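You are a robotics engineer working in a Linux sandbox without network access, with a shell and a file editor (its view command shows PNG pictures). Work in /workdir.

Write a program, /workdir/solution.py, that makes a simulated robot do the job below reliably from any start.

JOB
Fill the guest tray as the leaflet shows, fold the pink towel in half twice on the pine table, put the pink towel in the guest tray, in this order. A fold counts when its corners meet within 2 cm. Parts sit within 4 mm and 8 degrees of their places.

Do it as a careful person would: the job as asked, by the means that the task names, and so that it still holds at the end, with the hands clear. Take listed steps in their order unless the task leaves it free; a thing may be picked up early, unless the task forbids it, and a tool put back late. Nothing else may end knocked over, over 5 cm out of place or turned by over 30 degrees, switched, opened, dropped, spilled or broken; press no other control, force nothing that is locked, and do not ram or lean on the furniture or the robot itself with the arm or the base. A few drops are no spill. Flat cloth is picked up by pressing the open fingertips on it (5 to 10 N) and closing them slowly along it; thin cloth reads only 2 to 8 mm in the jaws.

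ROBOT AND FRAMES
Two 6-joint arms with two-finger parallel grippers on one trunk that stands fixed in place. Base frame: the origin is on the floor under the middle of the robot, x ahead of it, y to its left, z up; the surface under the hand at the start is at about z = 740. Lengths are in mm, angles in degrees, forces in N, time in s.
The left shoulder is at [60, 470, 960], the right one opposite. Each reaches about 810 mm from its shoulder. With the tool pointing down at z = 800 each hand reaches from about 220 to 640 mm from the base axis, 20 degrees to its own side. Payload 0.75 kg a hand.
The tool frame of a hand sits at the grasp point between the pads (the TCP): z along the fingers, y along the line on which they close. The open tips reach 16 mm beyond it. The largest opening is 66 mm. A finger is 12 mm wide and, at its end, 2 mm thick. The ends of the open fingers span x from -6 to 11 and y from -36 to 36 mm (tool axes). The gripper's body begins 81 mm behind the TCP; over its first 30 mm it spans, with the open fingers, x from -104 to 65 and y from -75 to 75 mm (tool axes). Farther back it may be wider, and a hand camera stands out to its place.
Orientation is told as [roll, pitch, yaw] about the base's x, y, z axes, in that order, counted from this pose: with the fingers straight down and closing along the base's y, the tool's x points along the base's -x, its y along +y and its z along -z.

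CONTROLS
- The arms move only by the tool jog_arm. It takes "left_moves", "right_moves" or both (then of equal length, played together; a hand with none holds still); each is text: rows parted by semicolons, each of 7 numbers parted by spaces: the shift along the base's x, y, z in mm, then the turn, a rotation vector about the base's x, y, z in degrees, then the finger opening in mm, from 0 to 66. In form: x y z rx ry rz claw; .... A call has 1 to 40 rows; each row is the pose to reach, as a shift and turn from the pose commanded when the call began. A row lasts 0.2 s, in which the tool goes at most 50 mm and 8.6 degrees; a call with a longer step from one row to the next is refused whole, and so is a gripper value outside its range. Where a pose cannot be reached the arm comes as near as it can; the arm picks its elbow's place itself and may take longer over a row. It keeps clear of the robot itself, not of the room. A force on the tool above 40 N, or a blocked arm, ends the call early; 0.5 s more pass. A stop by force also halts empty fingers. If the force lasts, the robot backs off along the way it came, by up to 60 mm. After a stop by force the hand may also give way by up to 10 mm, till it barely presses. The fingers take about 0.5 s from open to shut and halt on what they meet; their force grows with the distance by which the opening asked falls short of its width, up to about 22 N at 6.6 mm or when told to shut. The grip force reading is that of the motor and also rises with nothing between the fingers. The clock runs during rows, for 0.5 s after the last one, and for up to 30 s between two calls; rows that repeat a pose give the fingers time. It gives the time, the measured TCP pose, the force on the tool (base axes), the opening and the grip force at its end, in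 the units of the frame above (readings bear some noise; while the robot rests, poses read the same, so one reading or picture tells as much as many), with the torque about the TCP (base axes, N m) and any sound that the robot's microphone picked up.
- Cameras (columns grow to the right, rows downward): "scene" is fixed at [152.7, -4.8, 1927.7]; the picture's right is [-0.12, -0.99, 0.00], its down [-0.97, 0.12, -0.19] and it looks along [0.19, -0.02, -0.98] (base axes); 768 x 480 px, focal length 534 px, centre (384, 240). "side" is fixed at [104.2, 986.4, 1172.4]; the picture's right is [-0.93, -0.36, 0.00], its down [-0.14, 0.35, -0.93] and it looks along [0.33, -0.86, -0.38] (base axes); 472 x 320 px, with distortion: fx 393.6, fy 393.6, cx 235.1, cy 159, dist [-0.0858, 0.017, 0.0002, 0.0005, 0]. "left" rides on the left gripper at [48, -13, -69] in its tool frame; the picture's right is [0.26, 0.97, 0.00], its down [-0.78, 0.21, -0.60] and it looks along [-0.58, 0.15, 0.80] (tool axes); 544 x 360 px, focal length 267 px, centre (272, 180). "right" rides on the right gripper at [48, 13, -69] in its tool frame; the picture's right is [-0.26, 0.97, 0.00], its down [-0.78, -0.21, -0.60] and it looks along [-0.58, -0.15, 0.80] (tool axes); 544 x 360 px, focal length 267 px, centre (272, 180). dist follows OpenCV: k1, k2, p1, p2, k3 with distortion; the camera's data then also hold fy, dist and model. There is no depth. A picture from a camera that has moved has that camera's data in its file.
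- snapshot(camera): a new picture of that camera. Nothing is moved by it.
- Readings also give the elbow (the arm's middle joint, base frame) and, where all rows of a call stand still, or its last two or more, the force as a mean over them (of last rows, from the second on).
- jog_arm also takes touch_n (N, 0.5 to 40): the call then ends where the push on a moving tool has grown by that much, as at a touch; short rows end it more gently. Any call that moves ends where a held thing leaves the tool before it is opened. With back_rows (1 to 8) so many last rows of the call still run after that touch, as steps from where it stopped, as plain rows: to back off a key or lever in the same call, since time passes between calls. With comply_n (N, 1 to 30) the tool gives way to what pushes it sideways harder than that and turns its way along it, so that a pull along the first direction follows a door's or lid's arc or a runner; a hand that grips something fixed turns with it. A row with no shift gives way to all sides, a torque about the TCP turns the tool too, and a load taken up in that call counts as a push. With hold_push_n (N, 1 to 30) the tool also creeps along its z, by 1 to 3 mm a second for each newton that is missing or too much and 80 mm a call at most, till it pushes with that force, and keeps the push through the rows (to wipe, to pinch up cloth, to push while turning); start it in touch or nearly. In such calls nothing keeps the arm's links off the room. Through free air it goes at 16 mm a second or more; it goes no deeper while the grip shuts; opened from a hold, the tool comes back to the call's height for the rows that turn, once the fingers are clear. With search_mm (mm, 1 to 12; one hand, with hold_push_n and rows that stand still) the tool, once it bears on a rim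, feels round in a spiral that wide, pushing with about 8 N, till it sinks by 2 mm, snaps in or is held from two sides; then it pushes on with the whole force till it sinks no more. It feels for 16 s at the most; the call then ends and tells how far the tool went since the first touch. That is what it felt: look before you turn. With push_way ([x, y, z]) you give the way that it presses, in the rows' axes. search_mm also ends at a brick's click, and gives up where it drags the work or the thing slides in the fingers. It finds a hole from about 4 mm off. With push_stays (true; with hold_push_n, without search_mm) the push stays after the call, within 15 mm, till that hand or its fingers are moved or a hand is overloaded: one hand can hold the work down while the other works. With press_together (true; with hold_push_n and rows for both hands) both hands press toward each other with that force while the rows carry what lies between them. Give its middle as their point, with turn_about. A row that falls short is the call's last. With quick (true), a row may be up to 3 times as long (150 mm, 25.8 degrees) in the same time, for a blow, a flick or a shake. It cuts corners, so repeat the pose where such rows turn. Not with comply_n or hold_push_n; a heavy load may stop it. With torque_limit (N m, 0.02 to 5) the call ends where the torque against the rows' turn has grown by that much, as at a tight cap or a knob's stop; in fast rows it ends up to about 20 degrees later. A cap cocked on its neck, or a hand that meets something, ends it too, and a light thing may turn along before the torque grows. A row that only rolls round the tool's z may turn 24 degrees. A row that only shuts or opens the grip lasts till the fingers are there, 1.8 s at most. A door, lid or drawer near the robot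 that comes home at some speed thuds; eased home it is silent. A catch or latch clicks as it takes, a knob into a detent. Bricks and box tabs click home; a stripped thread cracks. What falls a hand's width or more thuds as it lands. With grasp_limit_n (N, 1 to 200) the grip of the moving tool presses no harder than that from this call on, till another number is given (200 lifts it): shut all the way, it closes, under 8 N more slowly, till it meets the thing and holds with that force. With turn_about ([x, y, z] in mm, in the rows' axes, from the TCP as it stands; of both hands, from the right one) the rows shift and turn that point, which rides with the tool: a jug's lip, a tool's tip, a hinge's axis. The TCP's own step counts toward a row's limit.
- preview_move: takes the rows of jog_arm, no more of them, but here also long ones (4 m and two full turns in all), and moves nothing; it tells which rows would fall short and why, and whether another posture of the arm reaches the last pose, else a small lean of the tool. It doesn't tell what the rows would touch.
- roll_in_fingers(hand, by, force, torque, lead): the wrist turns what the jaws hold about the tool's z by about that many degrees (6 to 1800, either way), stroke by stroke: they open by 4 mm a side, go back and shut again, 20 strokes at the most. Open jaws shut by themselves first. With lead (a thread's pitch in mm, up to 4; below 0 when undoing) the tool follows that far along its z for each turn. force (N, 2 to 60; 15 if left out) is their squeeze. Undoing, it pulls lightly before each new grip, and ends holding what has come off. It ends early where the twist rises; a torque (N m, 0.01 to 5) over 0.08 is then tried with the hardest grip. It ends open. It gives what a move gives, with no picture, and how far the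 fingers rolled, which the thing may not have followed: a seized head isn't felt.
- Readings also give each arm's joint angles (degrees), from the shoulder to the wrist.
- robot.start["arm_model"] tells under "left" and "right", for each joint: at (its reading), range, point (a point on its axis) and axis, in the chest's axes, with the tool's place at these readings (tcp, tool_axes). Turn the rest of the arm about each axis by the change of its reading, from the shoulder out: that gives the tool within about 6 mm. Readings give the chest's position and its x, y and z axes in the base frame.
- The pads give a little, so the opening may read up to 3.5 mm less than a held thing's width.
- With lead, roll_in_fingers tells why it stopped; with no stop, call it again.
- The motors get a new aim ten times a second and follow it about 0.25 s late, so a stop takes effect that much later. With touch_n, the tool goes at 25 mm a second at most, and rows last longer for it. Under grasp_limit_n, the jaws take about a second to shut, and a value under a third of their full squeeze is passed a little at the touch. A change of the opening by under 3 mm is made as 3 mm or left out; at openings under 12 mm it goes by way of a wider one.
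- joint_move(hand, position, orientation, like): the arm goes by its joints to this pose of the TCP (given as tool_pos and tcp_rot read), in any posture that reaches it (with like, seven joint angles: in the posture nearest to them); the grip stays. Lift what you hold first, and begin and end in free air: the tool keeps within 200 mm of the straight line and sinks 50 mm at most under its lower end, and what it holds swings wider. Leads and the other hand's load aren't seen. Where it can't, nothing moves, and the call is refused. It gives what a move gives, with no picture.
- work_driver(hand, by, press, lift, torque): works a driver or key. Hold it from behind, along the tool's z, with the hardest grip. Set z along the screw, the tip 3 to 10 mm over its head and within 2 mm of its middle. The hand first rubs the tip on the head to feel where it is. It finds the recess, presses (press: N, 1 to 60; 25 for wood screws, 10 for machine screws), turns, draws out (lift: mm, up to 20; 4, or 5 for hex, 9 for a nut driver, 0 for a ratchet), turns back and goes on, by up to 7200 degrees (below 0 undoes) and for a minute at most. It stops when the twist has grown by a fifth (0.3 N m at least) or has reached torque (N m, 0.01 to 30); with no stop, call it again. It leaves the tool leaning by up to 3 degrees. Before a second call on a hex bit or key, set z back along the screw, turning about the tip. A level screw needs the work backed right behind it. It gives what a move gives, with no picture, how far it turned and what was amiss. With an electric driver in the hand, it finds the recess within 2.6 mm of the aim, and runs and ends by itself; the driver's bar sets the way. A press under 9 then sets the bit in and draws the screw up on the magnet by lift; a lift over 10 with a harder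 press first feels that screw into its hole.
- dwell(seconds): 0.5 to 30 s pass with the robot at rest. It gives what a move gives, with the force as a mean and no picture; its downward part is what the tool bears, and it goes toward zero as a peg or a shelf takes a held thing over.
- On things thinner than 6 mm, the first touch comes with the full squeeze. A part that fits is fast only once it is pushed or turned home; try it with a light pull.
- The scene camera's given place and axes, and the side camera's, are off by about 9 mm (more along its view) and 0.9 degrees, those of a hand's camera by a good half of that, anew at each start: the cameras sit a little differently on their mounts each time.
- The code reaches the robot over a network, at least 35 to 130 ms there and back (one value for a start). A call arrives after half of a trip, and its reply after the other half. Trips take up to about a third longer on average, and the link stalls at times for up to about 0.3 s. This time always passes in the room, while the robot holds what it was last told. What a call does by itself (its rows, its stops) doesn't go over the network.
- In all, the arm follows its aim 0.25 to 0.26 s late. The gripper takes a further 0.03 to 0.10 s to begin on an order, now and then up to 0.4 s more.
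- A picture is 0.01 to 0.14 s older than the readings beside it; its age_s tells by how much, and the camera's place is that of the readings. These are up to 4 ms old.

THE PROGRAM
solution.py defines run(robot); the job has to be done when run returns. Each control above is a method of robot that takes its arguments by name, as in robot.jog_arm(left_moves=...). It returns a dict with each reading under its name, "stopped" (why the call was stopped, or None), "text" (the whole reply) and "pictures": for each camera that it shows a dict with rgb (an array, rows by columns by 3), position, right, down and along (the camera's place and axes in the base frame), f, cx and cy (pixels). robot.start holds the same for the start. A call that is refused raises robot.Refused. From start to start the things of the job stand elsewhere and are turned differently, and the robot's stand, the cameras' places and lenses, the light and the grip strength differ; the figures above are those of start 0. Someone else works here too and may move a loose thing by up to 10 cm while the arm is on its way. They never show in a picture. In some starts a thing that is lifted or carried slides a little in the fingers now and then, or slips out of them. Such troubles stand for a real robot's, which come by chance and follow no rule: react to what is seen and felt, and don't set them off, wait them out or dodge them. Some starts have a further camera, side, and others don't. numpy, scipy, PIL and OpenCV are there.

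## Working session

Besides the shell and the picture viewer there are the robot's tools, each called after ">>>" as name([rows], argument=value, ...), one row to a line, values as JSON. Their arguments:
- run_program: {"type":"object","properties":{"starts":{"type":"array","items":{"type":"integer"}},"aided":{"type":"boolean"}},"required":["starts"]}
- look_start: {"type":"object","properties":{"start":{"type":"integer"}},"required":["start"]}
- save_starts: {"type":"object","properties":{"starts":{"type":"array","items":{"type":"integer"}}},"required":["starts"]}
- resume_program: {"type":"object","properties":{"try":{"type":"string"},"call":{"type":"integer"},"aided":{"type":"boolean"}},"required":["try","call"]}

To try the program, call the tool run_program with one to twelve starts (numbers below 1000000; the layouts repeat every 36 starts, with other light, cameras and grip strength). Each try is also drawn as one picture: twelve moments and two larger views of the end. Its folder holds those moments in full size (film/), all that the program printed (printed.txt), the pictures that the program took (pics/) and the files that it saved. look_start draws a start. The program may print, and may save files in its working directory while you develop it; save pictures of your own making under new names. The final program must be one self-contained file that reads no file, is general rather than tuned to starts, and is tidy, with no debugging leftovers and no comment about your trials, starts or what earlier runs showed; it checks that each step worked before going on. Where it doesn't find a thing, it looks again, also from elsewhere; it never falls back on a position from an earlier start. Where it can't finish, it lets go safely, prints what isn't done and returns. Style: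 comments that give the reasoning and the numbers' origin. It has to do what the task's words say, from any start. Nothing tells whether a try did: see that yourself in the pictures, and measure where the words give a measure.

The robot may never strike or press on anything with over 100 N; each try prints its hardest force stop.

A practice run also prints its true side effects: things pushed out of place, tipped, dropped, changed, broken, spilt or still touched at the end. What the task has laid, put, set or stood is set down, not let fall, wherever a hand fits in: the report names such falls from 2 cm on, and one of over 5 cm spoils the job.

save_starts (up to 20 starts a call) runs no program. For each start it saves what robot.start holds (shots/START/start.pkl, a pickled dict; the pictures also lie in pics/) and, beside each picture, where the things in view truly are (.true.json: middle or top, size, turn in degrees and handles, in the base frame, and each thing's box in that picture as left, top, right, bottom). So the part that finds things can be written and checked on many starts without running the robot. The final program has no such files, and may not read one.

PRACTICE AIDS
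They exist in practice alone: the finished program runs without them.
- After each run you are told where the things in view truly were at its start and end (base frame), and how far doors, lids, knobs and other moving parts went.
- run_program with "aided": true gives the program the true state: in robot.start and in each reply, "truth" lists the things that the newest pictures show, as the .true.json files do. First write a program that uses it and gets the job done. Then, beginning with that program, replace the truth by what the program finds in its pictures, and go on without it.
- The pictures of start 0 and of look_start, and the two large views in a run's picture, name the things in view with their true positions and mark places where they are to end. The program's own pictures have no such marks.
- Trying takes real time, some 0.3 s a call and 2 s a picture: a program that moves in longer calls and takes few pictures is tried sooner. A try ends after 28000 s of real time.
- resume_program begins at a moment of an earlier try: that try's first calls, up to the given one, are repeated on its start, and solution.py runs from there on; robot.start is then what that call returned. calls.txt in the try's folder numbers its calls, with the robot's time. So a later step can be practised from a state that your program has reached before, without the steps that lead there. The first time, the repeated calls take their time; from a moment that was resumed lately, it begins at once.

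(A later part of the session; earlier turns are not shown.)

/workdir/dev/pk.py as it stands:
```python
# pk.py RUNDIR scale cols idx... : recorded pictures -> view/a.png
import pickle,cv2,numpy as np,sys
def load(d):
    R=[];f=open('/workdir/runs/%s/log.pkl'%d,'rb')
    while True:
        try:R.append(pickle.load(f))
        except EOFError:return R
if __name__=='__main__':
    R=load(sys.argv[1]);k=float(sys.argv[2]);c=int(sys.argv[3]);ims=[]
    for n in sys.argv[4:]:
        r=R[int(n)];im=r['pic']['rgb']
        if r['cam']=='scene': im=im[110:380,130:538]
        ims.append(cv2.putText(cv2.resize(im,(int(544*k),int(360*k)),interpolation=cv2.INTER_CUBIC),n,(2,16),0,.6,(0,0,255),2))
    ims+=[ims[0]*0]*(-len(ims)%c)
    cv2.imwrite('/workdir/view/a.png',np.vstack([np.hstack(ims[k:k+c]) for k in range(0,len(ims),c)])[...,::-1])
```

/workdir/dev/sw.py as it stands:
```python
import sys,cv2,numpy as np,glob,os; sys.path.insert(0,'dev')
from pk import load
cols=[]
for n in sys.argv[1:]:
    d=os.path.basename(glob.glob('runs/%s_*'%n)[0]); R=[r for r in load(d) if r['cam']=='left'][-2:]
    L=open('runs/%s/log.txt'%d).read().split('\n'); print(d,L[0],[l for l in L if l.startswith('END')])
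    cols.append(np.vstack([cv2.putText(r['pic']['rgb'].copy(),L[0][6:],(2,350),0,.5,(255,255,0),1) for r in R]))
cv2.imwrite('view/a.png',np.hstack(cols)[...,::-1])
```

View /workdir/view/a.png

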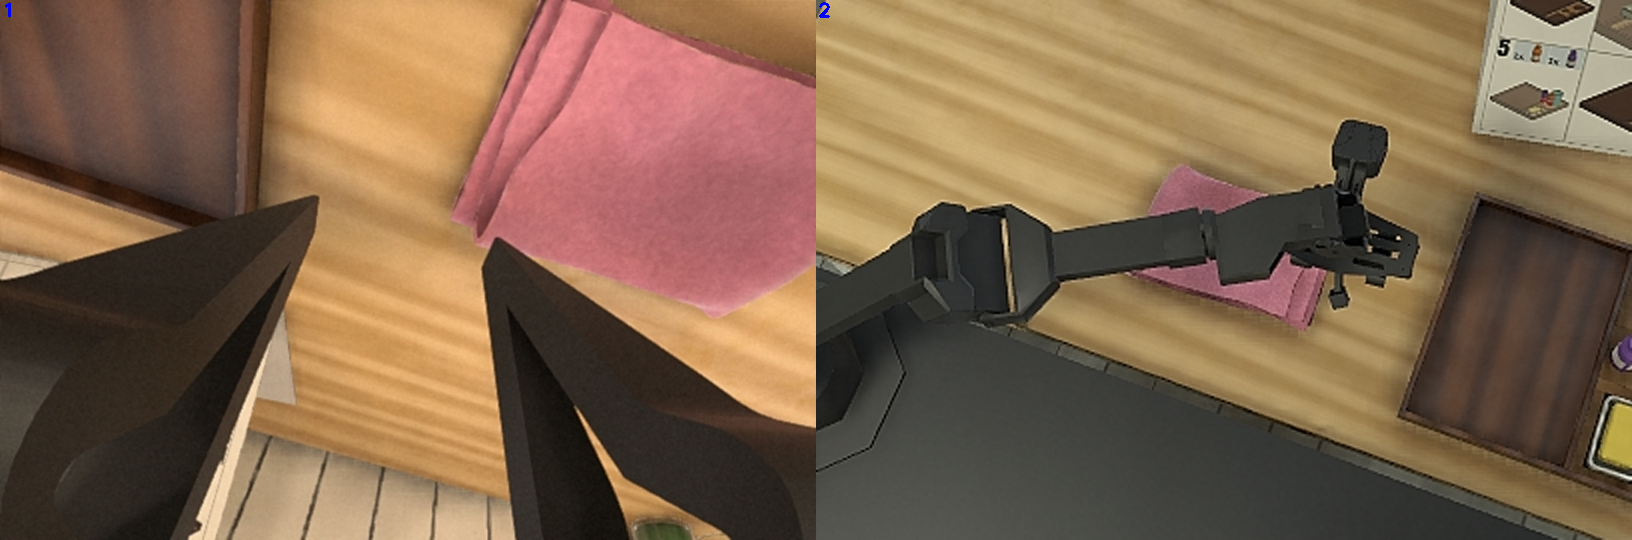

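```bash
cd /workdir; sed -i 's/^VARS=.*/VARS={94:dict(sway=60,in2=24),95:dict(sway=22,in2=24)}/' dev/exp35.py; dev/build.sh dev/exp35.py; cat dev/off.py; cat dev/build.sh; cat src/30_vision.py
```

```text
# offline helper: load the dev build and checkpoints
import os,sys,glob,re,types
os.environ['LOGFILE']='/dev/null'
os.system('cd /workdir; cat src/*.py dev/hooks.py dev/show.py > /tmp/devsol.py')
exec(compile(open('/tmp/devsol.py').read(),'/tmp/devsol.py','exec'))
sys.path.insert(0,'/workdir/dev'); from pk import load
class Dummy: Refused=RuntimeError; start={}
def ck(path): return restore(Dummy(),path)
def view_of(F,r):
    h=F.world.cameras[r['cam']].holder
    if h: h.q=r['q'].copy(); h.width=r['width']
    return F.world.take_in(r['cam'],r['pic'])
def tc(r):
    for t in r['truth'] or []:
        if t['name']=='pink towel' and 'own_corners' in t: return np.array(t['own_corners'])
#!/bin/bash
# build.sh [dev files appended after hooks]
cd /workdir; if [ $# -gt 0 ]; then cat src/*.py dev/hooks.py dev/show.py "$@" > solution.py; else cat src/*.py > solution.py; fi; python3 -m py_compile solution.py


# --------------------------------------------------------------------------
# Pictures
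# --------------------------------------------------------------------------

def ramp(v, low, high):
    return np.clip((v - low) / (high - low), 0, 1)


def grown(mask, px):
    return cv2.dilate(mask.astype(np.uint8), cv2.getStructuringElement(cv2.MORPH_ELLIPSE, (2 * px + 1,) * 2)) > 0


def blobs(mask, least=1):
    """The mask's connected parts of at least so many pixels, largest first."""
    count, labels, stats, _ = cv2.connectedComponentsWithStats(mask.astype(np.uint8))
    areas = stats[1:, cv2.CC_STAT_AREA]
    return [labels == k + 1 for k in np.argsort(-areas)[:25] if areas[k] >= least]


def sample(image, uv):
    return ndimage.map_coordinates(image, [uv[..., 1], uv[..., 0]], order=1, mode="nearest")


def compose(a, b):
    """The pose b, given in the frame a, in the frame that a is given in."""
    return a[0] + a[1] @ b[0], a[1] @ b[1]


def relative(a, b):
    """The pose b as seen from the pose a."""
    return a[1].T @ (b[0] - a[0]), a[1].T @ b[1]


def inverse(a):
    return -a[1].T @ a[0], a[1].T


def raised(pose, by):
    return pose[0] + by * UP, pose[1]


def given_pose(picture):
    axes = np.array([picture["right"], picture["down"], picture["along"]], float).T
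    return np.array(picture["position"], float), Rotation.from_matrix(axes).as_matrix()


class Body:
    """A camera or a thing. Its pose is kept in the base frame or, while it
    has a holder, in that hand's tool frame."""

    def __init__(self, name, pose=None, holder=None):
        self.name, self.local, self.holder = name, pose, holder
        self.shape, self.solid = SHAPES.get(name), SOLIDS.get(name)
        self.handled = self.dropped = False

    @property
    def on_edge(self):
        return self.name in OBLONG and self.local is not None and not self.upright

    @property
    def pieces(self):
        """On its edge, a thing shows all of its outline."""
        return [Piece(self.shape[0].colour, [self.solid])] if self.on_edge else self.shape

    def nudged(self, d):
        return self.local[0] + d[:3], rot_vec(d[3:]) @ self.local[1]

    def pose(self):
        return compose(self.holder.pose(), self.local) if self.holder else self.local

    @property
    def place(self):
        return self.pose()[0]

    @property
    def yaw(self):
        return heading(self.pose()[1][:, 0])

    @property
    def upright(self):
        return self.pose()[1][2, 2] > 0.8

    def corners(self):
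        """The points of its solid, in the base frame."""
        p, axes = self.pose()
        return self.solid @ axes.T + p

    def stances(self):
        """The ways it may be turned. Of those that look alike, the one nearest
        to the last is taken, since a grasp may be planned on it."""
        last = self.yaw if self.local is not None and self.upright else 0
        if self.name == "guest tray":
            return [rot_z(yaw) for yaw in range(-45, 46, 3)]
        if self.name not in OBLONG:      # once touched, it may have toppled
            return [rot_z(last)] + [rot_z(yaw) @ rot_y(90) for yaw in range(0, 360 * self.handled, 12)]
        # Once dropped, it may stand on a side or an end, or lean on something.
        tipped = [rot_vec(turn) for turn in ([90, 0, 0], [65, 0, 0], [42, 0, 0], [0, 90, 0])] * self.dropped
        return ([rot_z(last + yaw) for yaw in range(-90, 90, 10)]
                + [rot_z(yaw) @ axes for yaw in range(0, 360, 10) for axes in tipped])


class View:
    """One picture. Colours are taken as log ratios and counted from the
    wood's, which cancels the camera's cast, the light and the shadows."""

    def __init__(self, picture, camera):
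        self.camera, self.hand = camera, camera.holder
        self.f = picture["f"]
        self.centre = np.array([picture["cx"], picture["cy"]]) - 0.5
        self.q = self.hand and self.hand.q
        self.rgb = picture["rgb"]
        r, g, b = self.planes = cv2.split(cv2.GaussianBlur(self.rgb.astype(np.float32), (0, 0), 0.6) + 8)
        tones = np.stack([np.log(r / g), np.log(b / g), np.log((r + g + b) / 3)])
        self.size = np.array(r.shape[::-1])
        if camera.wood is None:
            camera.wood = self.wood_tones(tones)
        self.red, self.blue, self.light = tones - camera.wood[:, None, None]
        self.maps = {}

    def wood_tones(self, tones):
        """The commonest warm, light colour on the table ahead of the robot."""
        uv = np.stack(np.meshgrid(*map(np.arange, self.size)), -1)
        ground = self.hit(uv, TABLE_Z)
        ahead = (np.abs(ground[..., 0] - 580) < 300) & (np.abs(ground[..., 1]) < 550)
        warm = ahead & (tones[0] - tones[1] > 0.2) & (tones[1] < -0.1)
        return np.median(tones[:, warm & (tones[2] > np.median(tones[2, warm]) - 0.2)], axis=1)

    def likeness(self, colour):
        """How much each pixel has of a colour, mostly from 0 to 1. The limits
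        lie between the clusters that the things form in (red, blue, light)."""
        if colour not in self.maps:
            red, blue, light = self.red, self.blue, self.light
            self.maps[colour] = np.float32({
                "dark": lambda: -1.5 * np.exp(light),
                "brown": lambda: ramp(light, -0.3, -0.6) * ramp(red, -0.1, 0.0) * ramp(blue, 0.6, 0.45),
                "white": lambda: ramp(blue - red, 0.05, 0.45) * ramp(red, 0.06, -0.04) * ramp(red, -0.55, -0.35)
                * ramp(light, -0.9, -0.55),
                "yellow": lambda: ramp(blue, -0.05, -0.35) * ramp(red + 0.15 * blue, 0.08, -0.02),
                "orange": lambda: ramp(red - blue, 0.1, 0.5) * ramp(red, -0.04, 0.04) * ramp(blue, 0.05, -0.05)
                * ramp(light, -1.5, -1.0),
                "teal": lambda: ramp(red, -0.2, -0.7) * ramp(blue, 0.0, 0.2),
                "purple": lambda: ramp(blue - 0.7 * np.abs(red - 0.08), 0.3, 0.7),
                "pink": lambda: ramp(blue, 0.05, 0.3) * ramp(red, -0.05, 0.07) * ramp(blue - 0.7 * red, 0.62, 0.5)
                * ramp(light + 2 * blue + red, 0.15, 0.5),
                "robot": lambda: (light < -0.7) & (red < 0.03) & (red > -0.45) & (blue > 0.1) & (blue < 0.6),
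                "wood": lambda: (np.abs(red) < 0.12) & (np.abs(blue - 0.02) < 0.16) & (light > -0.7),
            }[colour]())
        return self.maps[colour]

    def sharpen(self, uv, normals):
        """A likeness puts an edge up to 2 px toward its darker side. This is the
        way from there, along the normal, to where the plain colours change."""
        line, way = np.arange(-2, 2.01, 0.5), np.zeros(len(uv))
        for _ in range(3):
            at = uv[:, None] + (way[:, None] + line)[..., None] * normals[:, None]
            change = np.diff(np.stack([sample(plane, at) for plane in self.planes], -1), axis=1)
            weight = np.maximum(np.einsum("ijk,ik->ij", change, change.sum(1)), 1e-3) ** 2
            way = np.clip(way + weight @ (line[1:] - 0.25) / weight.sum(1), -2, 2)
        return way

    def carrier(self, d=0.0):
        return self.hand.tool(self.q + self.hand.zero + d) if self.hand else (np.zeros(3), np.eye(3))

    def pose(self):
        return compose(self.carrier(), self.camera.local)

    def pixels(self, points):
        """Where points given in the camera's own frame appear."""
        return points[..., :2] / np.maximum(points[..., 2:], 1.0) * self.f + self.centre

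    def project(self, points):
        eye, axes = self.pose()
        return self.pixels((np.asarray(points) - eye) @ axes)

    def hit(self, uv, z):
        """Where the rays through these pixels come down to the height z."""
        eye, axes = self.pose()
        flat = (np.asarray(uv, float) - self.centre) / self.f
        rays = np.concatenate([flat, np.ones_like(flat[..., :1])], -1) @ axes.T
        return eye + rays * (z - eye[2]) / np.minimum(rays[..., 2:], -1e-3)

    def within(self, uv, margin=3):
        return ((uv > margin) & (uv < self.size - 1 - margin)).all(-1)

    def shows(self, thing):
        """Whether a thing's colour fills the place where it is believed to be."""
        p, axes = thing.pose()
        uv = self.project(np.vstack([piece.points for piece in thing.pieces]) @ axes.T + p)
        inside = cv2.fillConvexPoly(np.zeros(self.size[::-1], np.uint8), cv2.convexHull(np.int32(uv.round())), 1) > 0
        return inside.any() and self.likeness(thing.pieces[0].colour)[inside].mean() > 0.35

    def outline(self, pieces, pose):
        """Points along the outlines of a thing at this pose in the camera's
        frame: in the thing's frame, with their outward normals in the picture."""
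        hulls, points, normals = [], [], []
        for piece in pieces:
            piece = piece.beyond(pose[1][2], 8 - pose[0][2])
            if piece is None:
                continue
            uv = self.pixels(piece.points @ pose[1].T + pose[0])
            order = cv2.convexHull(uv.astype(np.float32), returnPoints=False)[:, 0]
            hulls.append(uv[order].astype(np.float32))
            a, b = order, np.roll(order, -1)
            keep = ~(piece.cut[a] & piece.cut[b])
            a, b = a[keep], b[keep]
            lengths = np.linalg.norm(uv[b] - uv[a], axis=1)
            ends = np.cumsum(lengths)
            along = np.arange(0.5, lengths.sum() - 0.1, np.clip(lengths.sum() / 70, 1.5, 7))
            k = np.searchsorted(ends, along)
            t = (1 - (ends[k] - along) / lengths[k])[:, None]
            near, far = (piece.points[end[k]] @ pose[1][2:].T + pose[0][2] for end in (a, b))
            t = t * near / (t * near + (1 - t) * far)    # evenly spaced in the picture
            points.append(piece.points[a[k]] * (1 - t) + piece.points[b[k]] * t)
            normals.append(unit(uv[b[k]] - uv[a[k]])[:, ::-1] * [1, -1])
        if not points:
            return np.zeros((0, 3)), np.zeros((0, 2))
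        points, normals = np.vstack(points), np.vstack(normals)
        if len(pieces) == len(POCKETS) + 1:
            # The tray's walls hide the edges of its pockets from a low eye.
            eye = -pose[1].T @ pose[0]
            rim = points + (eye - points) * (TRAY_HEIGHT - BOARD_Z) / (eye[2] - BOARD_Z)
            shown = (np.abs(points[:, 2] - BOARD_Z) > 0.01) | (np.abs(rim - BOARD[0])[:, :2] < BOARD[1]).all(1)
        else:
            outside = self.pixels(points @ pose[1].T + pose[0]) + normals
            shown = np.array([all(cv2.pointPolygonTest(hull, tuple(p), False) < 0 for hull in hulls)
                              for p in outside], bool)
        return points[shown], normals[shown]


# --------------------------------------------------------------------------
# What the robot believes: its own errors and the things' poses
# --------------------------------------------------------------------------

# Spreads (three shifts in mm, three turns in degrees) of a thing that has just been found or put down.
STANDING, TIPPED = (60, 60, 0.3, 0.2, 0.2, 15), (60, 60, 2, 8, 8, 15)
# The share of each joint's error that changes with the posture, in degrees, and the way it takes to change.
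SAG, SAG_WAY = 0.15, 200.0
SHIFT = (7, 7, 4, 0, 0, 0)


class World:
    """A Kalman filter over the joints' offsets, the cameras' mounts and the
    things' poses. Each outline that is fitted to a picture improves them all,
    so the arms' errors of several degrees are learnt as the work goes on."""

    def __init__(self, rig):
        self.rig = rig
        start = rig.robot.start["pictures"]
        self.cameras = {"scene": Body("scene", given_pose(start["scene"]))}
        self.told_mounts = {hand: relative(hand.tool(hand.q), given_pose(start[hand.name])) for hand in rig.hands}
        self.cameras.update({hand.name: Body(hand.name, mount, hand) for hand, mount in self.told_mounts.items()})
        self.things = {name: Body(name) for name in SHAPES}
        self.fingers = {hand: Body("fingers", (np.zeros(3), np.eye(3)), hand) for hand in rig.hands}
        blocks = [*self.cameras.values(), *self.things.values(), *self.fingers.values(),
                  *itertools.product(rig.hands, ("offset", "sag", "shift")), "swell"]
        self.block = {key: slice(6 * k, 6 * k + 6) for k, key in enumerate(blocks)}
        self.cov = np.zeros((6 * len(blocks),) * 2)
        # The errors' sizes are those that the robot's description gives.
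        for camera in self.cameras.values():
            camera.wood = None
            self.doubt(camera, (6, 4, 7, 0.4, 0.4, 0.4) if camera.holder else (9, 9, 16, 0.8, 0.8, 0.8))
        for hand in rig.hands:
            self.doubt((hand, "offset"), (0.6, 0.6, 0.8, 2, 2, 2))
            self.doubt((hand, "sag"), (SAG,) * 6)
            self.doubt((hand, "shift"), SHIFT)
        self.sag = {hand: np.zeros(6) for hand in rig.hands}
        self.last_seen_from = {hand: hand.place for hand in rig.hands}
        # Maps of the table: where the towel may lie under a thing, and what the leaflet covers.
        self.heap = self.leaflet = np.zeros(GROUND.shape[:2], bool)
        self.scene = None                    # the scene camera's last view with the arms out of the way

    def doubt(self, key, spread):
        """Forget what was known about a block, but for its mean."""
        k = self.block[key]
        self.cov[k], self.cov[:, k] = 0, 0
        self.cov[k, k] = np.diag(np.square(spread))

    def loosen(self, things, spread):
        """Allow for some things having been nudged as one."""
        together = np.zeros((len(self.cov), 6))
        for thing in things:
            together[self.block[thing]] = np.eye(6)
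            together[self.block[thing]][:3, 3:] = np.radians(np.cross(np.eye(3), thing.place - things[0].place)).T
        self.cov += together @ np.diag(np.square(spread)) @ together.T

    def look(self, name):
        return self.take_in(name, self.rig.robot.snapshot(camera=name)["pictures"][name])

    def take_in(self, name, picture):
        hand = self.cameras[name].holder
        if hand:
            # The camera's pose is told more finely, and later, than the tool's.
            p, axes = compose(given_pose(picture), inverse(self.told_mounts[hand]))
            q = hand.joints(p + hand.shift, axes, hand.q)
            if q is not None and np.abs(q - hand.q).max() < 1:
                hand.q = q
        view = View(picture, self.cameras[name])
        if hand:
            place = view.carrier()[0]
            kept = 0.98 * np.exp(-norm(place - self.last_seen_from[hand]) / SAG_WAY)
            self.last_seen_from[hand] = place
            k = self.block[hand, "sag"]
            self.cov[k] *= kept
            self.cov[:, k] *= kept
            self.cov[k, k] += (1 - kept ** 2) * SAG ** 2 * np.eye(6)
            hand.zero = hand.zero - (1 - kept) * self.sag[hand]
            self.sag[hand] = kept * self.sag[hand]
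            self.fingers[hand].shape = finger_pair(hand.width)
        return view

    def seen_pose(self, view, thing, d=None):
        """A thing's pose in the camera's frame, with the belief changed by d."""
        d = np.zeros(len(self.cov)) if d is None else d
        eye, pose = view.camera.nudged(d[self.block[view.camera]]), thing.nudged(d[self.block[thing]])
        if thing.holder is not view.hand:
            if view.hand:
                offset, sag, shift = (d[self.block[view.hand, kind]] for kind in ("offset", "sag", "shift"))
                eye = compose(view.carrier(offset + sag), eye)
                eye = eye[0] + shift[:3], eye[1]
            if thing.holder:
                pose = compose(thing.holder.pose(), pose)
        return relative(eye, pose)

    def hidden(self, view, thing):
        """The pixels where the robot or another thing may cover this one."""
        cover = np.zeros(view.size[::-1], np.uint8)
        if thing.name != "fingers":
            cover |= cv2.morphologyEx(np.uint8(view.likeness("robot")), cv2.MORPH_OPEN, np.ones((3, 3)))
        if thing.name == "guest tray":
            cover |= view.likeness("pink") > 0.5
        depth = norm(self.seen_pose(view, thing)[0])
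        for other in [*self.things.values(), self.fingers.get(view.hand)]:
            if other is None or other is thing or other.local is None or other.name == "guest tray":
                continue
            p, axes = self.seen_pose(view, other)
            if thing.name == "guest tray" or other.holder or norm(p) < depth:
                for points in [piece.points for piece in other.pieces] if other.solid is None else [other.solid]:
                    seen = points @ axes.T + p
                    if seen[:, 2].min() > 8:
                        cv2.fillConvexPoly(cover, cv2.convexHull(np.int32(view.pixels(seen).round())), 1)
        return grown(cover, 4 if view.hand else 2)

    def match(self, view, thing, span, hidden=None):
        """Slide the thing's outline over the picture by up to `span` pixels.
        Returns the best contrast across it, and that shift."""
        pose = self.seen_pose(view, thing)
        points, normals = view.outline(thing.pieces, pose)
        uv = view.pixels(points @ pose[1].T + pose[0])
        shown = view.within(uv)
        if hidden is not None:
            shown &= sample(np.float32(hidden), uv) < 0.5
        if shown.sum() < 10:
            return 0.0, np.zeros(2)
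        uv, normals = uv[shown], normals[shown]
        image, best = view.likeness(thing.pieces[0].colour), np.zeros(2)
        for step, reach in ((max(1.0, span / 12), span), (0.5, max(1.0, span / 12))):
            line = np.arange(-reach, reach + 0.01, step)
            shifts = best + np.stack(np.meshgrid(line, line), -1).reshape(-1, 2)
            at, across = uv + shifts[:, None], normals * max(1.5, step)
            scores = np.clip(sample(image, at - across) - sample(image, at + across), -0.5, 0.7).mean(1)
            best = shifts[scores.argmax()]
        return scores.max(), best

    def fit(self, view, thing, share=0.55, least=0.2):
        """Fit the thing's outline to the picture's edges. The belief is updated
        only if edges lie along `share` of what is not hidden and `least` of
        the whole, and the change is plausible. Returns whether it was."""
        # Blur and the colour's limits shift a whole outline in or out, so its size tells little.
        self.doubt("swell", (0.5, 0, 0, 0, 0, 0))
        keys = ["swell", view.camera, thing] + [key for key in self.block if isinstance(key, tuple) and key[0] is view.hand]
        free = np.concatenate([np.arange(len(self.cov))[self.block[key]] for key in keys])
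        free = free[np.diag(self.cov)[free] > 0]
        prior = self.cov[np.ix_(free, free)]
        image, hidden = view.likeness(thing.pieces[0].colour), self.hidden(view, thing)
        d = np.zeros(len(self.cov))
        for round_, reach in enumerate((7, 5, 4, 3, 2.5, 2.5)):
            pose = self.seen_pose(view, thing, d)
            points, normals = view.outline(thing.pieces, pose)
            seen = points @ pose[1].T + pose[0]
            uv = view.pixels(seen) + d[free[0]] * normals
            shown, whole = view.within(uv), len(uv)
            if shown.sum() < 12:
                return False
            points, normals, seen, uv = points[shown], normals[shown], seen[shown], uv[shown]
            slopes = [np.ones(len(uv))]
            for k in free[1:]:
                p, axes = self.seen_pose(view, thing, d + 0.01 * (np.arange(len(d)) == k))
                slopes.append(((view.pixels(points @ axes.T + p) - view.pixels(seen)) * normals).sum(1) / 0.01)
            slopes = np.array(slopes).T
            shift = np.zeros(2)
            if round_ == 0:
                spread = np.sqrt(np.einsum("ij,jk,ik->i", slopes, prior, slopes).max())
                shift = self.match(view, thing, np.clip(3 * spread, 3, 48 if view.hand else 10), hidden)[1]
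            offsets, found = nearest_edges(image, uv + shift, normals, reach if view.hand else 0.6 * reach)
            if view.hand:    # in the scene's coarse picture, shadows lie too close to the edges
                offsets += view.sharpen(uv + shift + offsets[:, None] * normals, normals)
            offsets += normals @ shift
            column, row = np.clip(uv + shift, 0, view.size - 1).round().astype(int).T
            shown = ~hidden[row, column] & view.within(uv + shift)
            found &= shown
            if found.sum() < 12:
                return False
            # An edge is good to 0.4 px and a shape to 0.2 mm; neighbours err alike, so 20 count at most.
            noise = np.hypot(0.4, 0.2 * view.f / seen[:, 2])
            misfit = offsets - normals @ shift
            for _ in range(3):
                weights = found / (1 + (misfit / (noise * reach / 2)) ** 2) / noise ** 2 / max(1, found.sum() / 20)
                information = slopes.T @ (weights[:, None] * slopes)
                step = np.linalg.solve(information + np.linalg.inv(prior),
                                       slopes.T @ (weights * (offsets + slopes @ d[free])))
                misfit = offsets - slopes @ (step - d[free])
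            d[free] = step
        good = found & (np.abs(misfit) < 2.5 * noise)
        pull = np.linalg.solve(prior, d[free])
        self.last = dict(uv=uv, normals=normals, offsets=offsets, good=good, shown=shown, chi=pull @ d[free], misfit=misfit, points=points, swell=d[free[0]])
        if good.sum() < max(12, share * shown.sum(), min(least * whole, 45)) or pull @ d[free] > 45:
            return False
        link = self.cov[:, free].copy()
        self.cov -= link @ np.linalg.solve(np.eye(len(free)) + information @ prior, information) @ link.T
        self.cov = (self.cov + self.cov.T) / 2
        self.correct(link @ pull)
        return True

    def correct(self, d):
        for key, k in self.block.items():
            if isinstance(key, tuple):
                hand, kind = key
                if kind == "shift":
                    hand.shift, hand.shoulder = hand.shift + d[k][:3], hand.shoulder + d[k][:3]
                else:
                    hand.zero = hand.zero + d[k]
                if kind == "sag":
                    self.sag[hand] = self.sag[hand] + d[k]
            elif isinstance(key, Body) and key.local is not None:
                key.local = key.nudged(d[k])

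    def find_fingers(self, view):
        """The first fit of the fingers, which tells where their camera sits.
        It may be 20 mm off along its view, which makes them a quarter larger."""
        camera, fingers = view.camera, self.fingers[view.hand]
        p, axes = camera.local
        trials = []
        for depth in range(-21, 22, 3):
            camera.local = (p + depth * axes[:, 2], axes)
            for span in (48, 8):
                score, shift = self.match(view, fingers, span)
                # A shift in the picture is mostly one of the camera across its view.
                away = (TIP * UP - camera.local[0]) @ axes[:, 2]
                camera.local = (camera.local[0] - axes[:, :2] @ shift * away / view.f, axes)
            trials.append((score, camera.local))
        camera.local = max(trials, key=lambda trial: trial[0])[1]
        if self.fit(view, fingers, 0.75):
            return True
        camera.local = (p, axes)
        return False

    def footing(self, place, dropped=False):
        """The height at which a thing would stand here, and the spread of its pose."""
        tray = self.things["guest tray"]
        outside = np.inf if tray.local is None else (np.abs(relative(tray.local, (place, DOWN))[0][:2]) - TRAY_HALF).max()
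        # What has fallen may lie askew on the towel or across a wall of the tray.
        if dropped and (self.heap[cells(place)] or outside < 20):
            return TABLE_Z + 17, (60, 60, 15, 12, 12, 15)
        if outside < 0:
            return TABLE_Z + 8, (60, 60, 4, 3, 3, 15)
        return TABLE_Z, STANDING

    def find(self, view, thing, near=None):
        """Look for a thing anywhere on the table, or within 160 mm of `near`:
        try its outline at each patch of its colour. Returns whether it is there."""
        tray = thing.name == "guest tray"
        top = thing.solid[:, 2].max()
        before, trials, stances = (thing.local, thing.holder, self.cov.copy()), [], thing.stances()
        colour = "brown" if tray else thing.shape[0].colour
        thing.holder = None
        for blob in blobs(view.likeness(colour) > 0.5, 15):
            middle = np.argwhere(blob).mean(0)[::-1]
            z, spread = (TABLE_Z, STANDING) if tray else self.footing(view.hit(middle, TABLE_Z + 0.8 * top), thing.dropped)
            place = at_height(view.hit(middle, z + 0.8 * top), z)
            if (not (150 < place[0] < 850 and abs(place[1]) < 800) or self.leaflet[cells(place)]
                    or near is not None and norm(place - near) > 160):
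                continue
            corners = view.project(np.vstack([piece.points for piece in thing.shape]) + place)
            size = blob.sum() / cv2.contourArea(cv2.convexHull(np.float32(corners)))
            # The walls have white patches too, but no wood round them, and the tray's gloss is darker than the wood.
            around = grown(blob, 7) & ~grown(blob, 3) & ~(view.likeness("robot") > 0)
            wooden = np.max([view.likeness(other) for other in ("wood", "brown", "pink")], 0)[around].sum() > 0.5 * around.sum()
            dull = colour == "white" and z > TABLE_Z and np.median(view.light[blob]) < -0.3
            if not 0.15 < size < 2.5 or near is None and not wooden or dull:
                continue
            for axes in stances:
                head, upright = 0.8 * top * axes[:, 2], axes[2, 2] > 0.8
                height = z + head[2] - (thing.solid @ axes[2]).min()
                thing.local = (view.hit(middle, height) - head, axes)
                score, shift = self.match(view, thing, np.clip(0.5 * np.sqrt(blob.sum()), 4, 40))
                thing.local = (view.hit(middle + shift, height) - head, axes)
                # One outline fits a flat thing as well as a tipped one that is nearer, so a second view has to agree.
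                second = self.match(self.scene, thing, 2)[0] if thing.dropped and view.hand else 0
                trials.append((score * (1 if upright else 0.9) + second, thing.local, np.maximum(spread, TIPPED) if thing.on_edge else spread))
        for score, thing.local, spread in sorted(trials, key=lambda trial: -trial[0])[:2]:
            self.doubt(thing, spread)
            log('    trial %.2f'%score,np.int32(thing.place),thing.local[1][:,2]*10) if thing.dropped else 0
            if score > 0.2 and self.fit(view, thing, least=0.45):
                return True
        thing.local, thing.holder, self.cov = before
        return False


def nearest_edges(image, uv, normals, reach):
    """Along each normal, the offset of the steepest fall within `reach`
    pixels, to a fraction of a pixel, and whether there is a clear one."""
    line = np.arange(-reach - 1, reach + 1.01, 0.5)
    profile = sample(image, uv[:, None] + line[:, None] * normals[:, None])
    fall, line = profile[:, :-3] - profile[:, 3:], (line[:-3] + line[3:]) / 2
    rows = np.arange(len(uv))
    k = np.clip((fall * np.exp(-0.5 * (line / reach) ** 2)).argmax(1), 1, len(line) - 2)
    for _ in range(2):
        k = np.clip(k + (fall[rows, k + 1] > fall[rows, k]) - (fall[rows, k - 1] > fall[rows, k]), 1, len(line) - 2)
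    a, b, c = (fall[rows, k + i] for i in (-1, 0, 1))
    offsets = line[k] + 0.5 * np.clip((a - c) / (2 * np.minimum(a - 2 * b + c, -1e-6)), -1, 1)
    return offsets, (b > 0.08) & (b >= a) & (b >= c)
```

>>> resume_program(try="087_start192", call=397, aided=true)

```text
start 192: the program ran to its end; ended at 612 s after 12 calls; force stops 0; side effects: none; picture: runs/094_start192/film.png
truly, at the start (base frame, mm): soap dish middle [312.0, 226.0, 750.0], turned 83.0 degrees; guest soap middle [443.0, 241.0, 752.0], turned 177.0 degrees; tumbler middle [329.0, 445.0, 784.0], turned 156.0 degrees; guest lotion middle [571.0, 270.0, 780.0], turned 135.0 degrees; guest shampoo middle [536.0, 478.0, 780.0], turned 159.0 degrees; pink towel middle [471.0, 81.0, 762.0], its own corners [[363.0, 92.0, 743.0], [439.0, 12.0, 743.0], [592.0, -51.0, 743.0], [380.0, 84.0, 805.0]], 26% lying open; pine table top [565.0, 0.0, 740.0], turned -90.0 degrees; guest tray top [395.0, -238.0, 745.0], turned -90.0 degrees; guest tray middle [395.0, -285.0, 752.0], turned -90.0 degrees
truly, at the end (base frame, mm): soap dish middle [316.0, -381.0, 755.0], turned -89.0 degrees; guest soap middle [319.0, -382.0, 761.0], turned 91.0 degrees; tumbler middle [484.0, -381.0, 789.0], turned 58.0 degrees; guest lotion middle [408.0, -360.0, 784.0], turned 97.0 degrees; guest shampoo middle [407.0, -403.0, 784.0], turned 30.0 degrees; pink towel middle [381.0, 100.0, 752.0], its own corners [[311.0, -5.0, 749.0], [320.0, -9.0, 745.0], [315.0, 18.0, 761.0], [319.0, -7.0, 757.0]], 27% lying open; pine table top [565.0, 0.0, 740.0], turned -90.0 degrees; guest tray top [395.0, -238.0, 745.0], turned -90.0 degrees; guest tray middle [395.0, -285.0, 752.0], turned -90.0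 degrees
```

>>> resume_program(try="087_start192", call=397, aided=true)

```text
start 192: the program ran to its end; ended at 612 s after 12 calls; force stops 0; side effects: none; picture: runs/095_start192/film.png
truly, at the start (base frame, mm): soap dish middle [312.0, 226.0, 750.0], turned 83.0 degrees; guest soap middle [443.0, 241.0, 752.0], turned 177.0 degrees; tumbler middle [329.0, 445.0, 784.0], turned 156.0 degrees; guest lotion middle [571.0, 270.0, 780.0], turned 135.0 degrees; guest shampoo middle [536.0, 478.0, 780.0], turned 159.0 degrees; pink towel middle [471.0, 81.0, 762.0], its own corners [[363.0, 92.0, 743.0], [439.0, 12.0, 743.0], [592.0, -51.0, 743.0], [380.0, 84.0, 805.0]], 26% lying open; pine table top [565.0, 0.0, 740.0], turned -90.0 degrees; guest tray top [395.0, -238.0, 745.0], turned -90.0 degrees; guest tray middle [395.0, -285.0, 752.0], turned -90.0 degrees
truly, at the end (base frame, mm): soap dish middle [316.0, -381.0, 755.0], turned -89.0 degrees; guest soap middle [319.0, -382.0, 761.0], turned 91.0 degrees; tumbler middle [484.0, -381.0, 789.0], turned 58.0 degrees; guest lotion middle [408.0, -360.0, 784.0], turned 97.0 degrees; guest shampoo middle [407.0, -403.0, 784.0], turned 30.0 degrees; pink towel middle [377.0, 101.0, 754.0], its own corners [[313.0, -5.0, 749.0], [322.0, -8.0, 745.0], [321.0, 6.0, 768.0], [320.0, -10.0, 758.0]], 27% lying open; pine table top [565.0, 0.0, 740.0], turned -90.0 degrees; guest tray top [395.0, -238.0, 745.0], turned -90.0 degrees; guest tray middle [395.0, -285.0, 752.0], turned -90.0 degrees
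```

```bash
cd /workdir; python3 dev/sw.py 094 095
```

```text
094_start192 TRIAL {'sway': 60, 'in2': 24} ['END t612 open 0.27 stack [320, -9, 745] [[-9, 4, 4], [-1, 2, 12], [-5, 27, 16]] max 27 [43.8, 44.0]']
095_start192 TRIAL {'sway': 22, 'in2': 24} ['END t612 open 0.27 stack [322, -8, 745] [[-9, 3, 4], [-2, -2, 13], [-1, 14, 23]] max 16 [44.0, 44.0]']
```

View /workdir/view/a.png

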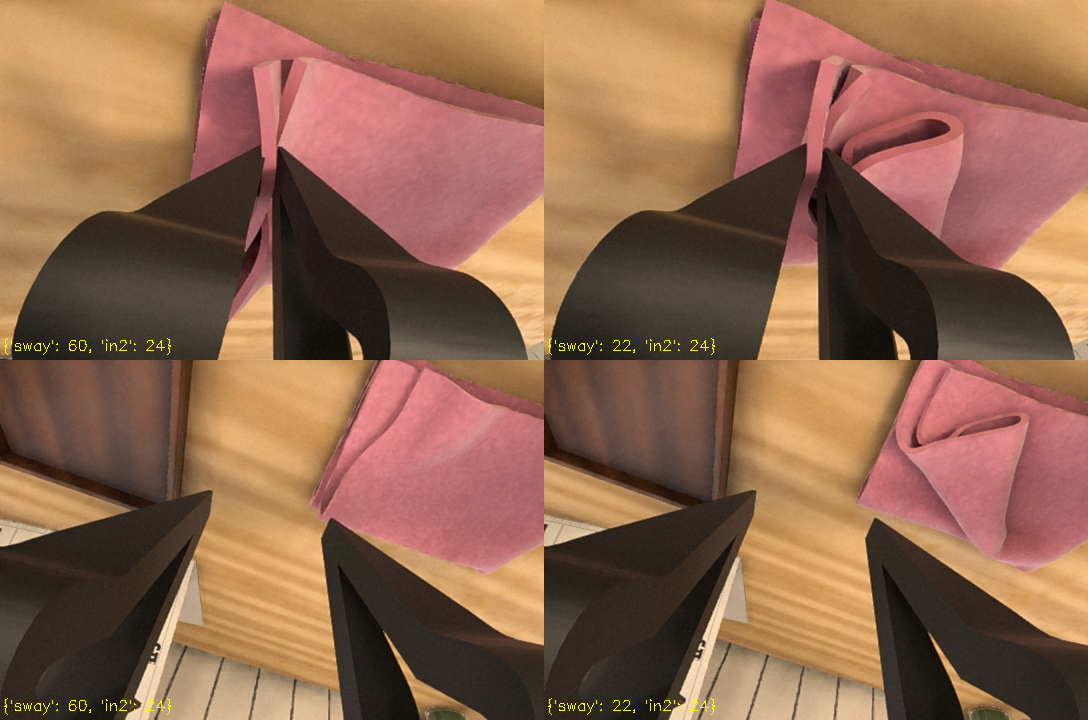

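```bash
cd /workdir; for b in 084 087; do for d in runs/${b}_start*; do awk -v d=${d##*start} '/^TRIAL/{t=$0} /^  hover/{h=h" "$2 $3} /^  closed/{c=$0} /^  landed \[\(/{l=$0} /^landed/{m=$0} /^STEP folds 1/{sub(/.*pairs/,""); print d, substr(t,7,42), $0, "|", substr(c,9),"|", substr(m,index(m,"pairs")+5,30); h=""}' $d/log.txt; done; done | cut -c1-200
```

```text
112 {'span': 4, 'land1': 33, 'aside': 55, 'dep  [21, -7, 4] [-4, -17, 5] [44.2, 44.0] |  [(4.2, 37, 3), (3.9, 37, 3)] |  [30, -8, 13] [29, -14, 10] [3
112 {'span': 16, 'land1': 28, 'aside': 40, 'de  [-5, -9, 7] [-7, -17, 2] [44.5, 44.2] |  [(4.2, 37, 2), (3.9, 38, 3)] |  [24, -9, 16] [26, -11, 15] [3
112 {'span': 4, 'land1': 33, 'aside': 40, 'dep  [17, -5, 6] [-7, -12, 4] [43.7, 43.7] |  [(5.0, 37, 3), (4.2, 38, 3)] |  [30, -3, 13] [34, -6, 38] [3.
138 {'span': 16, 'land1': 28, 'aside': 55, 'de  [-1, -8, 7] [-7, -11, 3] [43.7, 44.3] |  [(5.2, 36, 4), (5.2, 37, 3)] |  [24, -10, 15] [26, -9, 14] [5
138 {'span': 16, 'land1': 33, 'aside': 40, 'de  [-1, -4, 6] [-2, -12, 5] [43.7, 44.3] |  [(5.8, 36, 4), (4.9, 39, 3)] |  [30, -4, 16] [38, -1, 35] [4.
138 {'span': 4, 'land1': 33, 'aside': 40, 'dep  [12, -4, 6] [0, -14, 13] [44.1, 43.7] |  [(4.1, 35, 4), (7.4, 39, 3)] |  [33, -5, 17] [38, -13, 34] [4
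138 {'span': 4, 'land1': 33, 'aside': 40, 'dep  [12, -4, 6] [0, -14, 13] [44.1, 65.9] |  [(4.1, 35, 4), (7.4, 39, 3)] |  [33, -5, 17] [38, -13, 34] [4
138 {'span': 16, 'land1': 33, 'aside': 55, 'de  [-1, -5, 7] [1, -12, 11] [43.7, 44.3] |  [(4.9, 37, 4), (6.5, 38, 3)] |  [41, -14, 41] [37, -18, 37] [
144 {'span': 4, 'land1': 33, 'aside': 55, 'dep  [1, 0, 6] [1, -9, 7] [43.7, 43.7] |  [(7.6, 35, 9), (6.0, 38, 2)] |  [35, 6, 15] [40, -7, 39] [5.5
144 {'span': 16, 'land1': 33, 'aside': 40, 'de  [-5, -6, 13] [8, -16, 6] [44.2, 43.7] |  [(5.3, 38, 8), (5.5, 38, 2)] |  [36, -5, 33] [34, -11, 14] [5
147 {'span': 4, 'land1': 33, 'aside': 40, 'dep  [11, -1, 5] [1, -14, 1] [44.5, 43.9] |  [(5.5, 35, 6), (4.2, 39, 3)] |  [30, -7, 11] [29, -13, 7] [3.
147 {'span': 4, 'land1': 28, 'aside': 55, 'dep  [6, -11, 8] [-8, -15, 8] [44.3, 44.1] |  [(4.8, 35, 6), (4.7, 40, 4)] |  [25, -8, 13] [26, -14, 16] [4
150 {'span': 4, 'land1': 28, 'aside': 55, 'dep  [2, -7, 5] [0, -13, 5] [44.5, 43.7] |  [(4.7, 37, 5), (5.5, 38, 1)] |  [25, -4, 15] [24, -13, 8] [5.
150 {'span': 4, 'land1': 28, 'aside': 40, 'dep  [-1, -4, 6] [0, -15, 6] [43.7, 43.7] |  [(5.9, 38, 5), (5.5, 38, 1)] |  [24, -4, 15] [24, -13, 17] [5
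150 {'span': 4, 'land1': 28, 'aside': 55, 'dep  [0, -9, 6] [-8, -18, 2] [43.7, 44.1] |  [(6.6, 36, 5), (4.3, 41, 2)] |  [26, -9, 14] [26, -13, 17] [3
150 {'span': 16, 'land1': 33, 'aside': 55, 'de  [13, -5, 6] [-1, -11, 9] [44.1, 43.7] |  [(5.9, 37, 5), (7.4, 39, 2)] |  [27, -11, 15] [36, -7, 25] [3
155 {'span': 16, 'land1': 28, 'aside': 55, 'de  [0, -4, 9] [-5, -12, 6] [43.8, 43.6] |  [(4.8, 48, 3), (4.0, 39, 3)] |  [24, -10, 17] [28, -13, 23] [
155 {'span': 4, 'land1': 33, 'aside': 55, 'dep  [1, -5, 10] [-3, -16, 8] [44.4, 44.0] |  [(4.4, 38, 4), (3.8, 40, 3)] |  [33, -2, 16] [41, -24, 38] [3
155 {'span': 16, 'land1': 33, 'aside': 55, 'de  [6, -10, 5] [-12, -16, 1] [43.8, 44.4] |  [(4.0, 39, 3), (4.2, 39, 3)] |  [31, -11, 16] [30, -13, 15] [
155 {'span': 4, 'land1': 28, 'aside': 40, 'dep  [0, -3, 6] [6, 13, 0] [43.8, 43.8] |  [(4.0, 37, 4), (4.0, 39, 3)] |  [28, -2, 17] [27, -11, 13] [4
158 {'span': 16, 'land1': 28, 'aside': 40, 'de  [1, -7, 8] [-7, -14, 2] [43.6, 44.4] |  [(4.4, 35, 7), (4.4, 39, 3)] |  [27, -9, 14] [27, -11, 15] [4
158 {'span': 4, 'land1': 28, 'aside': 55, 'dep  [-4, -3, 4] [-5, -12, 7] [44.0, 44.2] |  [(4.4, 36, 7), (3.2, 39, 3)] |  [27, -2, 17] [31, -14, 22] [3
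158 {'span': 16, 'land1': 28, 'aside': 55, 'de  [-1, -12, 5] [-5, -21, 17] [43.6, 44.2] |  [(4.6, 37, 7), (7.6, 37, 3)] |  [25, -12, 14] [33, -19, 29] [
158 {'span': 16, 'land1': 28, 'aside': 55, 'de  [-4, -11, 3] [-7, -16, 15] [44.0, 44.0] |  [(4.6, 35, 6), (5.2, 38, 3)] |  [23, -10, 14] [35, -21, 38] [
161 {'span': 4, 'land1': 28, 'aside': 55, 'dep  [0, -5, 7] [-4, -12, 8] [43.7, 44.2] |  [(4.4, 34, 2), (4.4, 37, 2)] |  [23, -6, 7] [28, -10, 15] [3.
161 {'span': 16, 'land1': 33, 'aside': 55, 'de  [3, -9, 7] [-4, -13, 8] [44.4, 44.4] |  [(4.6, 36, 2), (3.9, 38, 2)] |  [30, -12, 18] [41, -17, 42] [
161 {'span': 16, 'land1': 33, 'aside': 40, 'de  [5, -9, 2] [-4, -14, 9] [44.2, 44.2] |  [(4.6, 37, 2), (3.2, 38, 2)] |  [30, -11, 15] [37, -13, 34] [
164 {'span': 4, 'land1': 33, 'aside': 40, 'dep  [6, -1, 17] [-2, -15, 9] [43.8, 44.2] |  [(7.4, 37, 5), (3.5, 41, 4)] |  [37, -1, 35] [34, -16, 30] [2
164 {'span': 16, 'land1': 28, 'aside': 40, 'de  [-24, 2, 2] [-4, -6, 9] [44.2, 43.8] |  [(6.4, 36, 4), (3.5, 39, 4)] |  [19, -4, 18] [29, -6, 28] [3.
164 {'span': 4, 'land1': 28, 'aside': 40, 'dep  [-5, 2, 8] [-2, -13, 6] [44.2, 43.8] |  [(7.0, 37, 4), (4.2, 38, 4)] |  [27, -3, 17] [26, -12, 15] [3
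182 {'ry': -3, 'in2': 27, 'landr': 27}  [-2, 5, 5] [10, -18, 6] [43.8, 43.6] |  [(6.4, 36, 4), (6.6, 39, 5)] |  [22, 2, 11] [32, -18, 11] [5.
182 {'ry': -3, 'in2': 27, 'landr': 30}  [-1, 4, 5] [2, -7, 6] [43.8, 43.8] |  [(6.2, 36, 4), (2.9, 40, 5)] |  [28, 3, 15] [28, -3, 30] [2.6
182 {'ry': -3, 'in2': 32, 'landr': 30}  [-5, 10, 9] [0, -9, 4] [44.4, 44.2] |  [(5.9, 35, 4), (5.1, 38, 5)] |  [26, 11, 17] [42, -5, 28] [2.
185 {'ry': -3, 'in2': 27, 'landr': 27}  [-1, 3, 6] [8, -34, 6] [44.6, 44.0] |  [(4.3, 37, 3), (5.3, 39, 3)] |  [26, 2, 16] [36, -14, 19] [4.
185 {'ry': -3, 'in2': 27, 'landr': 27}  [-1, 3, 6] [8, -34, 6] [65.4, 66.0] |  [(4.3, 37, 3), (5.3, 39, 3)] |  [26, 2, 16] [36, -14, 19] [4.
185 {'ry': -3, 'in2': 32, 'landr': 27}  [-1, 11, 6] [-3, -16, 8] [43.7, 44.0] |  [(4.7, 37, 2), (7.1, 38, 3)] |  [27, 6, 17] [38, -22, 31] [4.
185 {'ry': -3, 'in2': 32, 'landr': 27}  [-6, 6, 9] [1, -7, 4] [44.3, 43.7] |  [(4.0, 36, 3), (4.7, 39, 3)] |  [25, 6, 16] [39, -10, 36] [4.
188 {'ry': -3, 'in2': 27, 'landr': 30}  [4, 8, 6] [5, -18, 6] [43.9, 43.9] |  [(7.1, 38, 3), (5.4, 40, 2)] |  [27, 6, 14] [35, -15, 15] [3.
188 {'ry': -3, 'in2': 27, 'landr': 30}  [0, 8, 6] [3, -6, 8] [44.2, 43.9] |  [(8.2, 38, 4), (3.1, 39, 3)] |  [28, 7, 13] [39, -5, 31] [3.1
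188 {'ry': -7, 'in2': 27, 'landr': 30}  [-1, 1, 6] [-1, -6, 10] [43.9, 43.9] |  [(4.1, 36, 4), (2.7, 38, 3)] |  [28, 2, 15] [38, -1, 38] [2.7
192 {'ry': -3, 'in2': 32, 'landr': 27}  [-6, 5, 2] [4, -18, 7] [44.2, 44.0] |  [(6.5, 33, 7), (5.5, 38, 3)] |  [23, 1, 11] [35, -15, 15] [5.
192 {'ry': -3, 'in2': 32, 'landr': 27}  [-5, 4, 7] [6, -12, 6] [44.0, 43.5] |  [(6.8, 36, 5), (6.2, 38, 4)] |  [25, 5, 16] [45, -27, 32] [3.
192 {'ry': -7, 'in2': 27, 'landr': 27}  [4, -8, 4] [3, -15, 6] [43.5, 44.0] |  [(6.5, 36, 5), (6.0, 38, 2)] |  [27, -4, 9] [34, -15, 14] [5.
192 {'ry': -3, 'in2': 27, 'landr': 27}  [11, 0, 7] [4, -18, 18] [43.8, 43.8] |  [(7.2, 37, 5), (5.0, 37, 2)] |  [24, 0, 9] [43, -29, 43] [2.8
198 {'ry': -7, 'in2': 32, 'landr': 30}  [-2, 6, 8] [4, -10, 11] [43.9, 44.3] |  [(6.1, 38, 3), (3.2, 41, 5)] |  [25, 4, 16] [38, -20, 29] [2.
198 {'ry': -7, 'in2': 32, 'landr': 27}  [2, 2, 12] [3, -16, 14] [43.9, 43.9] |  [(6.8, 37, 3), (7.2, 37, 4)] |  [25, 0, 20] [42, -25, 40] [3.
201 {'ry': -3, 'in2': 27, 'landr': 27}  [-4, -2, 6] [8, -10, 6] [44.2, 43.9] |  [(6.3, 35, 5), (5.0, 42, 3)] |  [26, 2, 16] [30, -16, 13] [4.
201 {'ry': -3, 'in2': 32, 'landr': 30}  [-2, 5, 5] [6, -16, 1] [44.6, 43.9] |  [(3.0, 37, 5), (5.9, 39, 3)] |  [32, 10, 25] [30, -14, 9] [5.
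201 {'ry': -3, 'in2': 32, 'landr': 30}  [-2, 5, 5] [6, -16, 1] [66.0, 65.7] |  [(3.0, 37, 5), (5.9, 39, 3)] |  [32, 10, 25] [30, -14, 9] [5.
203 {'ry': -7, 'in2': 27, 'landr': 27}  [0, 1, 6] [12, -15, 7] [44.5, 43.9] |  [(6.1, 37, 3), (6.5, 39, 4)] |  [23, 0, 9] [33, -16, 16] [5.5
203 {'ry': -7, 'in2': 27, 'landr': 30}  [-2, 8, 22] [10, -14, 9] [43.5, 43.9] |  [(4.8, 35, 3), (5.2, 39, 4)] |  [39, 21, 45] [36, -16, 23] [2
204 {'ry': -7, 'in2': 32, 'landr': 27}  [-6, 3, 12] [-1, -15, 14] [43.8, 43.8] |  [(5.2, 36, 4), (4.1, 40, 3)] |  [35, 20, 43] [42, -28, 44] [3
204 {'ry': -3, 'in2': 32, 'landr': 27}  [-6, 9, 3] [6, -22, 8] [44.1, 44.1] |  [(5.2, 36, 4), (4.9, 41, 3)] |  [24, 4, 13] [34, -22, 19] [4.
204 {'ry': -7, 'in2': 32, 'landr': 27}  [-3, 4, 5] [0, -12, 8] [43.5, 43.8] |  [(3.8, 35, 4), (2.9, 39, 3)] |  [23, 4, 11] [32, -6, 34] [2.6
206 {'ry': -3, 'in2': 32, 'landr': 30}  [3, 1, 6] [1, -19, 8] [44.2, 43.5] |  [(4.1, 40, 4), (5.0, 38, 3)] |  [26, 2, 12] [36, -18, 25] [2.
206 {'ry': -3, 'in2': 27, 'landr': 30}  [-20, 9, 1] [2, -8, 11] [43.8, 44.1] |  [(3.9, 40, 4), (4.1, 38, 3)] |  [19, 9, 6] [34, -2, 31] [3.8,
206 {'ry': -3, 'in2': 27, 'landr': 27}  [-6, 3, 3] [1, -8, 6] [44.0, 44.1] |  [(5.5, 38, 3), (4.3, 38, 3)] |  [24, 4, 14] [29, -14, 19] [3.
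209 {'ry': -7, 'in2': 27, 'landr': 30}  [2, 12, 3] [-1, -34, 4] [43.7, 44.3] |  [(4.2, 36, 5), (4.2, 39, 3)] |  [27, 2, 10] [33, -30, 15] [3.
209 {'ry': -7, 'in2': 27, 'landr': 30}  [2, 12, 3] [-1, -34, 4] [65.7, 66.0] |  [(4.2, 36, 5), (4.2, 39, 3)] |  [27, 2, 10] [33, -30, 15] [3.
209 {'ry': -7, 'in2': 27, 'landr': 30}  [2, 7, 9] [-5, -37, 5] [43.9, 44.5] |  [(4.2, 36, 5), (7.3, 40, 3)] |  [27, -3, 15] [32, -31, 18] [4
209 {'ry': -7, 'in2': 27, 'landr': 30}  [2, 7, 9] [-5, -37, 5] [65.9, 66.0] |  [(4.2, 36, 5), (7.3, 40, 3)] |  [27, -3, 15] [32, -31, 18] [4
209 {'ry': -7, 'in2': 32, 'landr': 27}  [-4, 2, 5] [-3, -37, 4] [44.3, 44.5] |  [(4.2, 39, 4), (6.8, 39, 3)] |  [23, -4, 12] [34, -31, 14] [3
209 {'ry': -7, 'in2': 32, 'landr': 27}  [-4, 2, 5] [-3, -37, 4] [66.0, 65.5] |  [(4.2, 39, 4), (6.8, 39, 3)] |  [23, -4, 12] [34, -31, 14] [3
209 {'ry': -3, 'in2': 27, 'landr': 27}  [2, 3, 7] [3, -29, 4] [44.3, 44.3] |  [(4.0, 36, 5), (3.6, 39, 3)] |  [28, 0, 17] [42, -29, 21] [3.
212 {'ry': -7, 'in2': 27, 'landr': 30}  [3, 1, 6] [2, -20, 6] [44.2, 43.9] |  [(6.0, 37, 5), (6.8, 39, 3)] |  [27, -4, 9] [34, -18, 12] [3.
212 {'ry': -3, 'in2': 27, 'landr': 30}  [9, 8, 2] [-1, -28, 8] [44.2, 44.5] |  [(4.7, 39, 5), (6.2, 39, 3)] |  [23, 1, 9] [35, -22, 19] [4.2
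```

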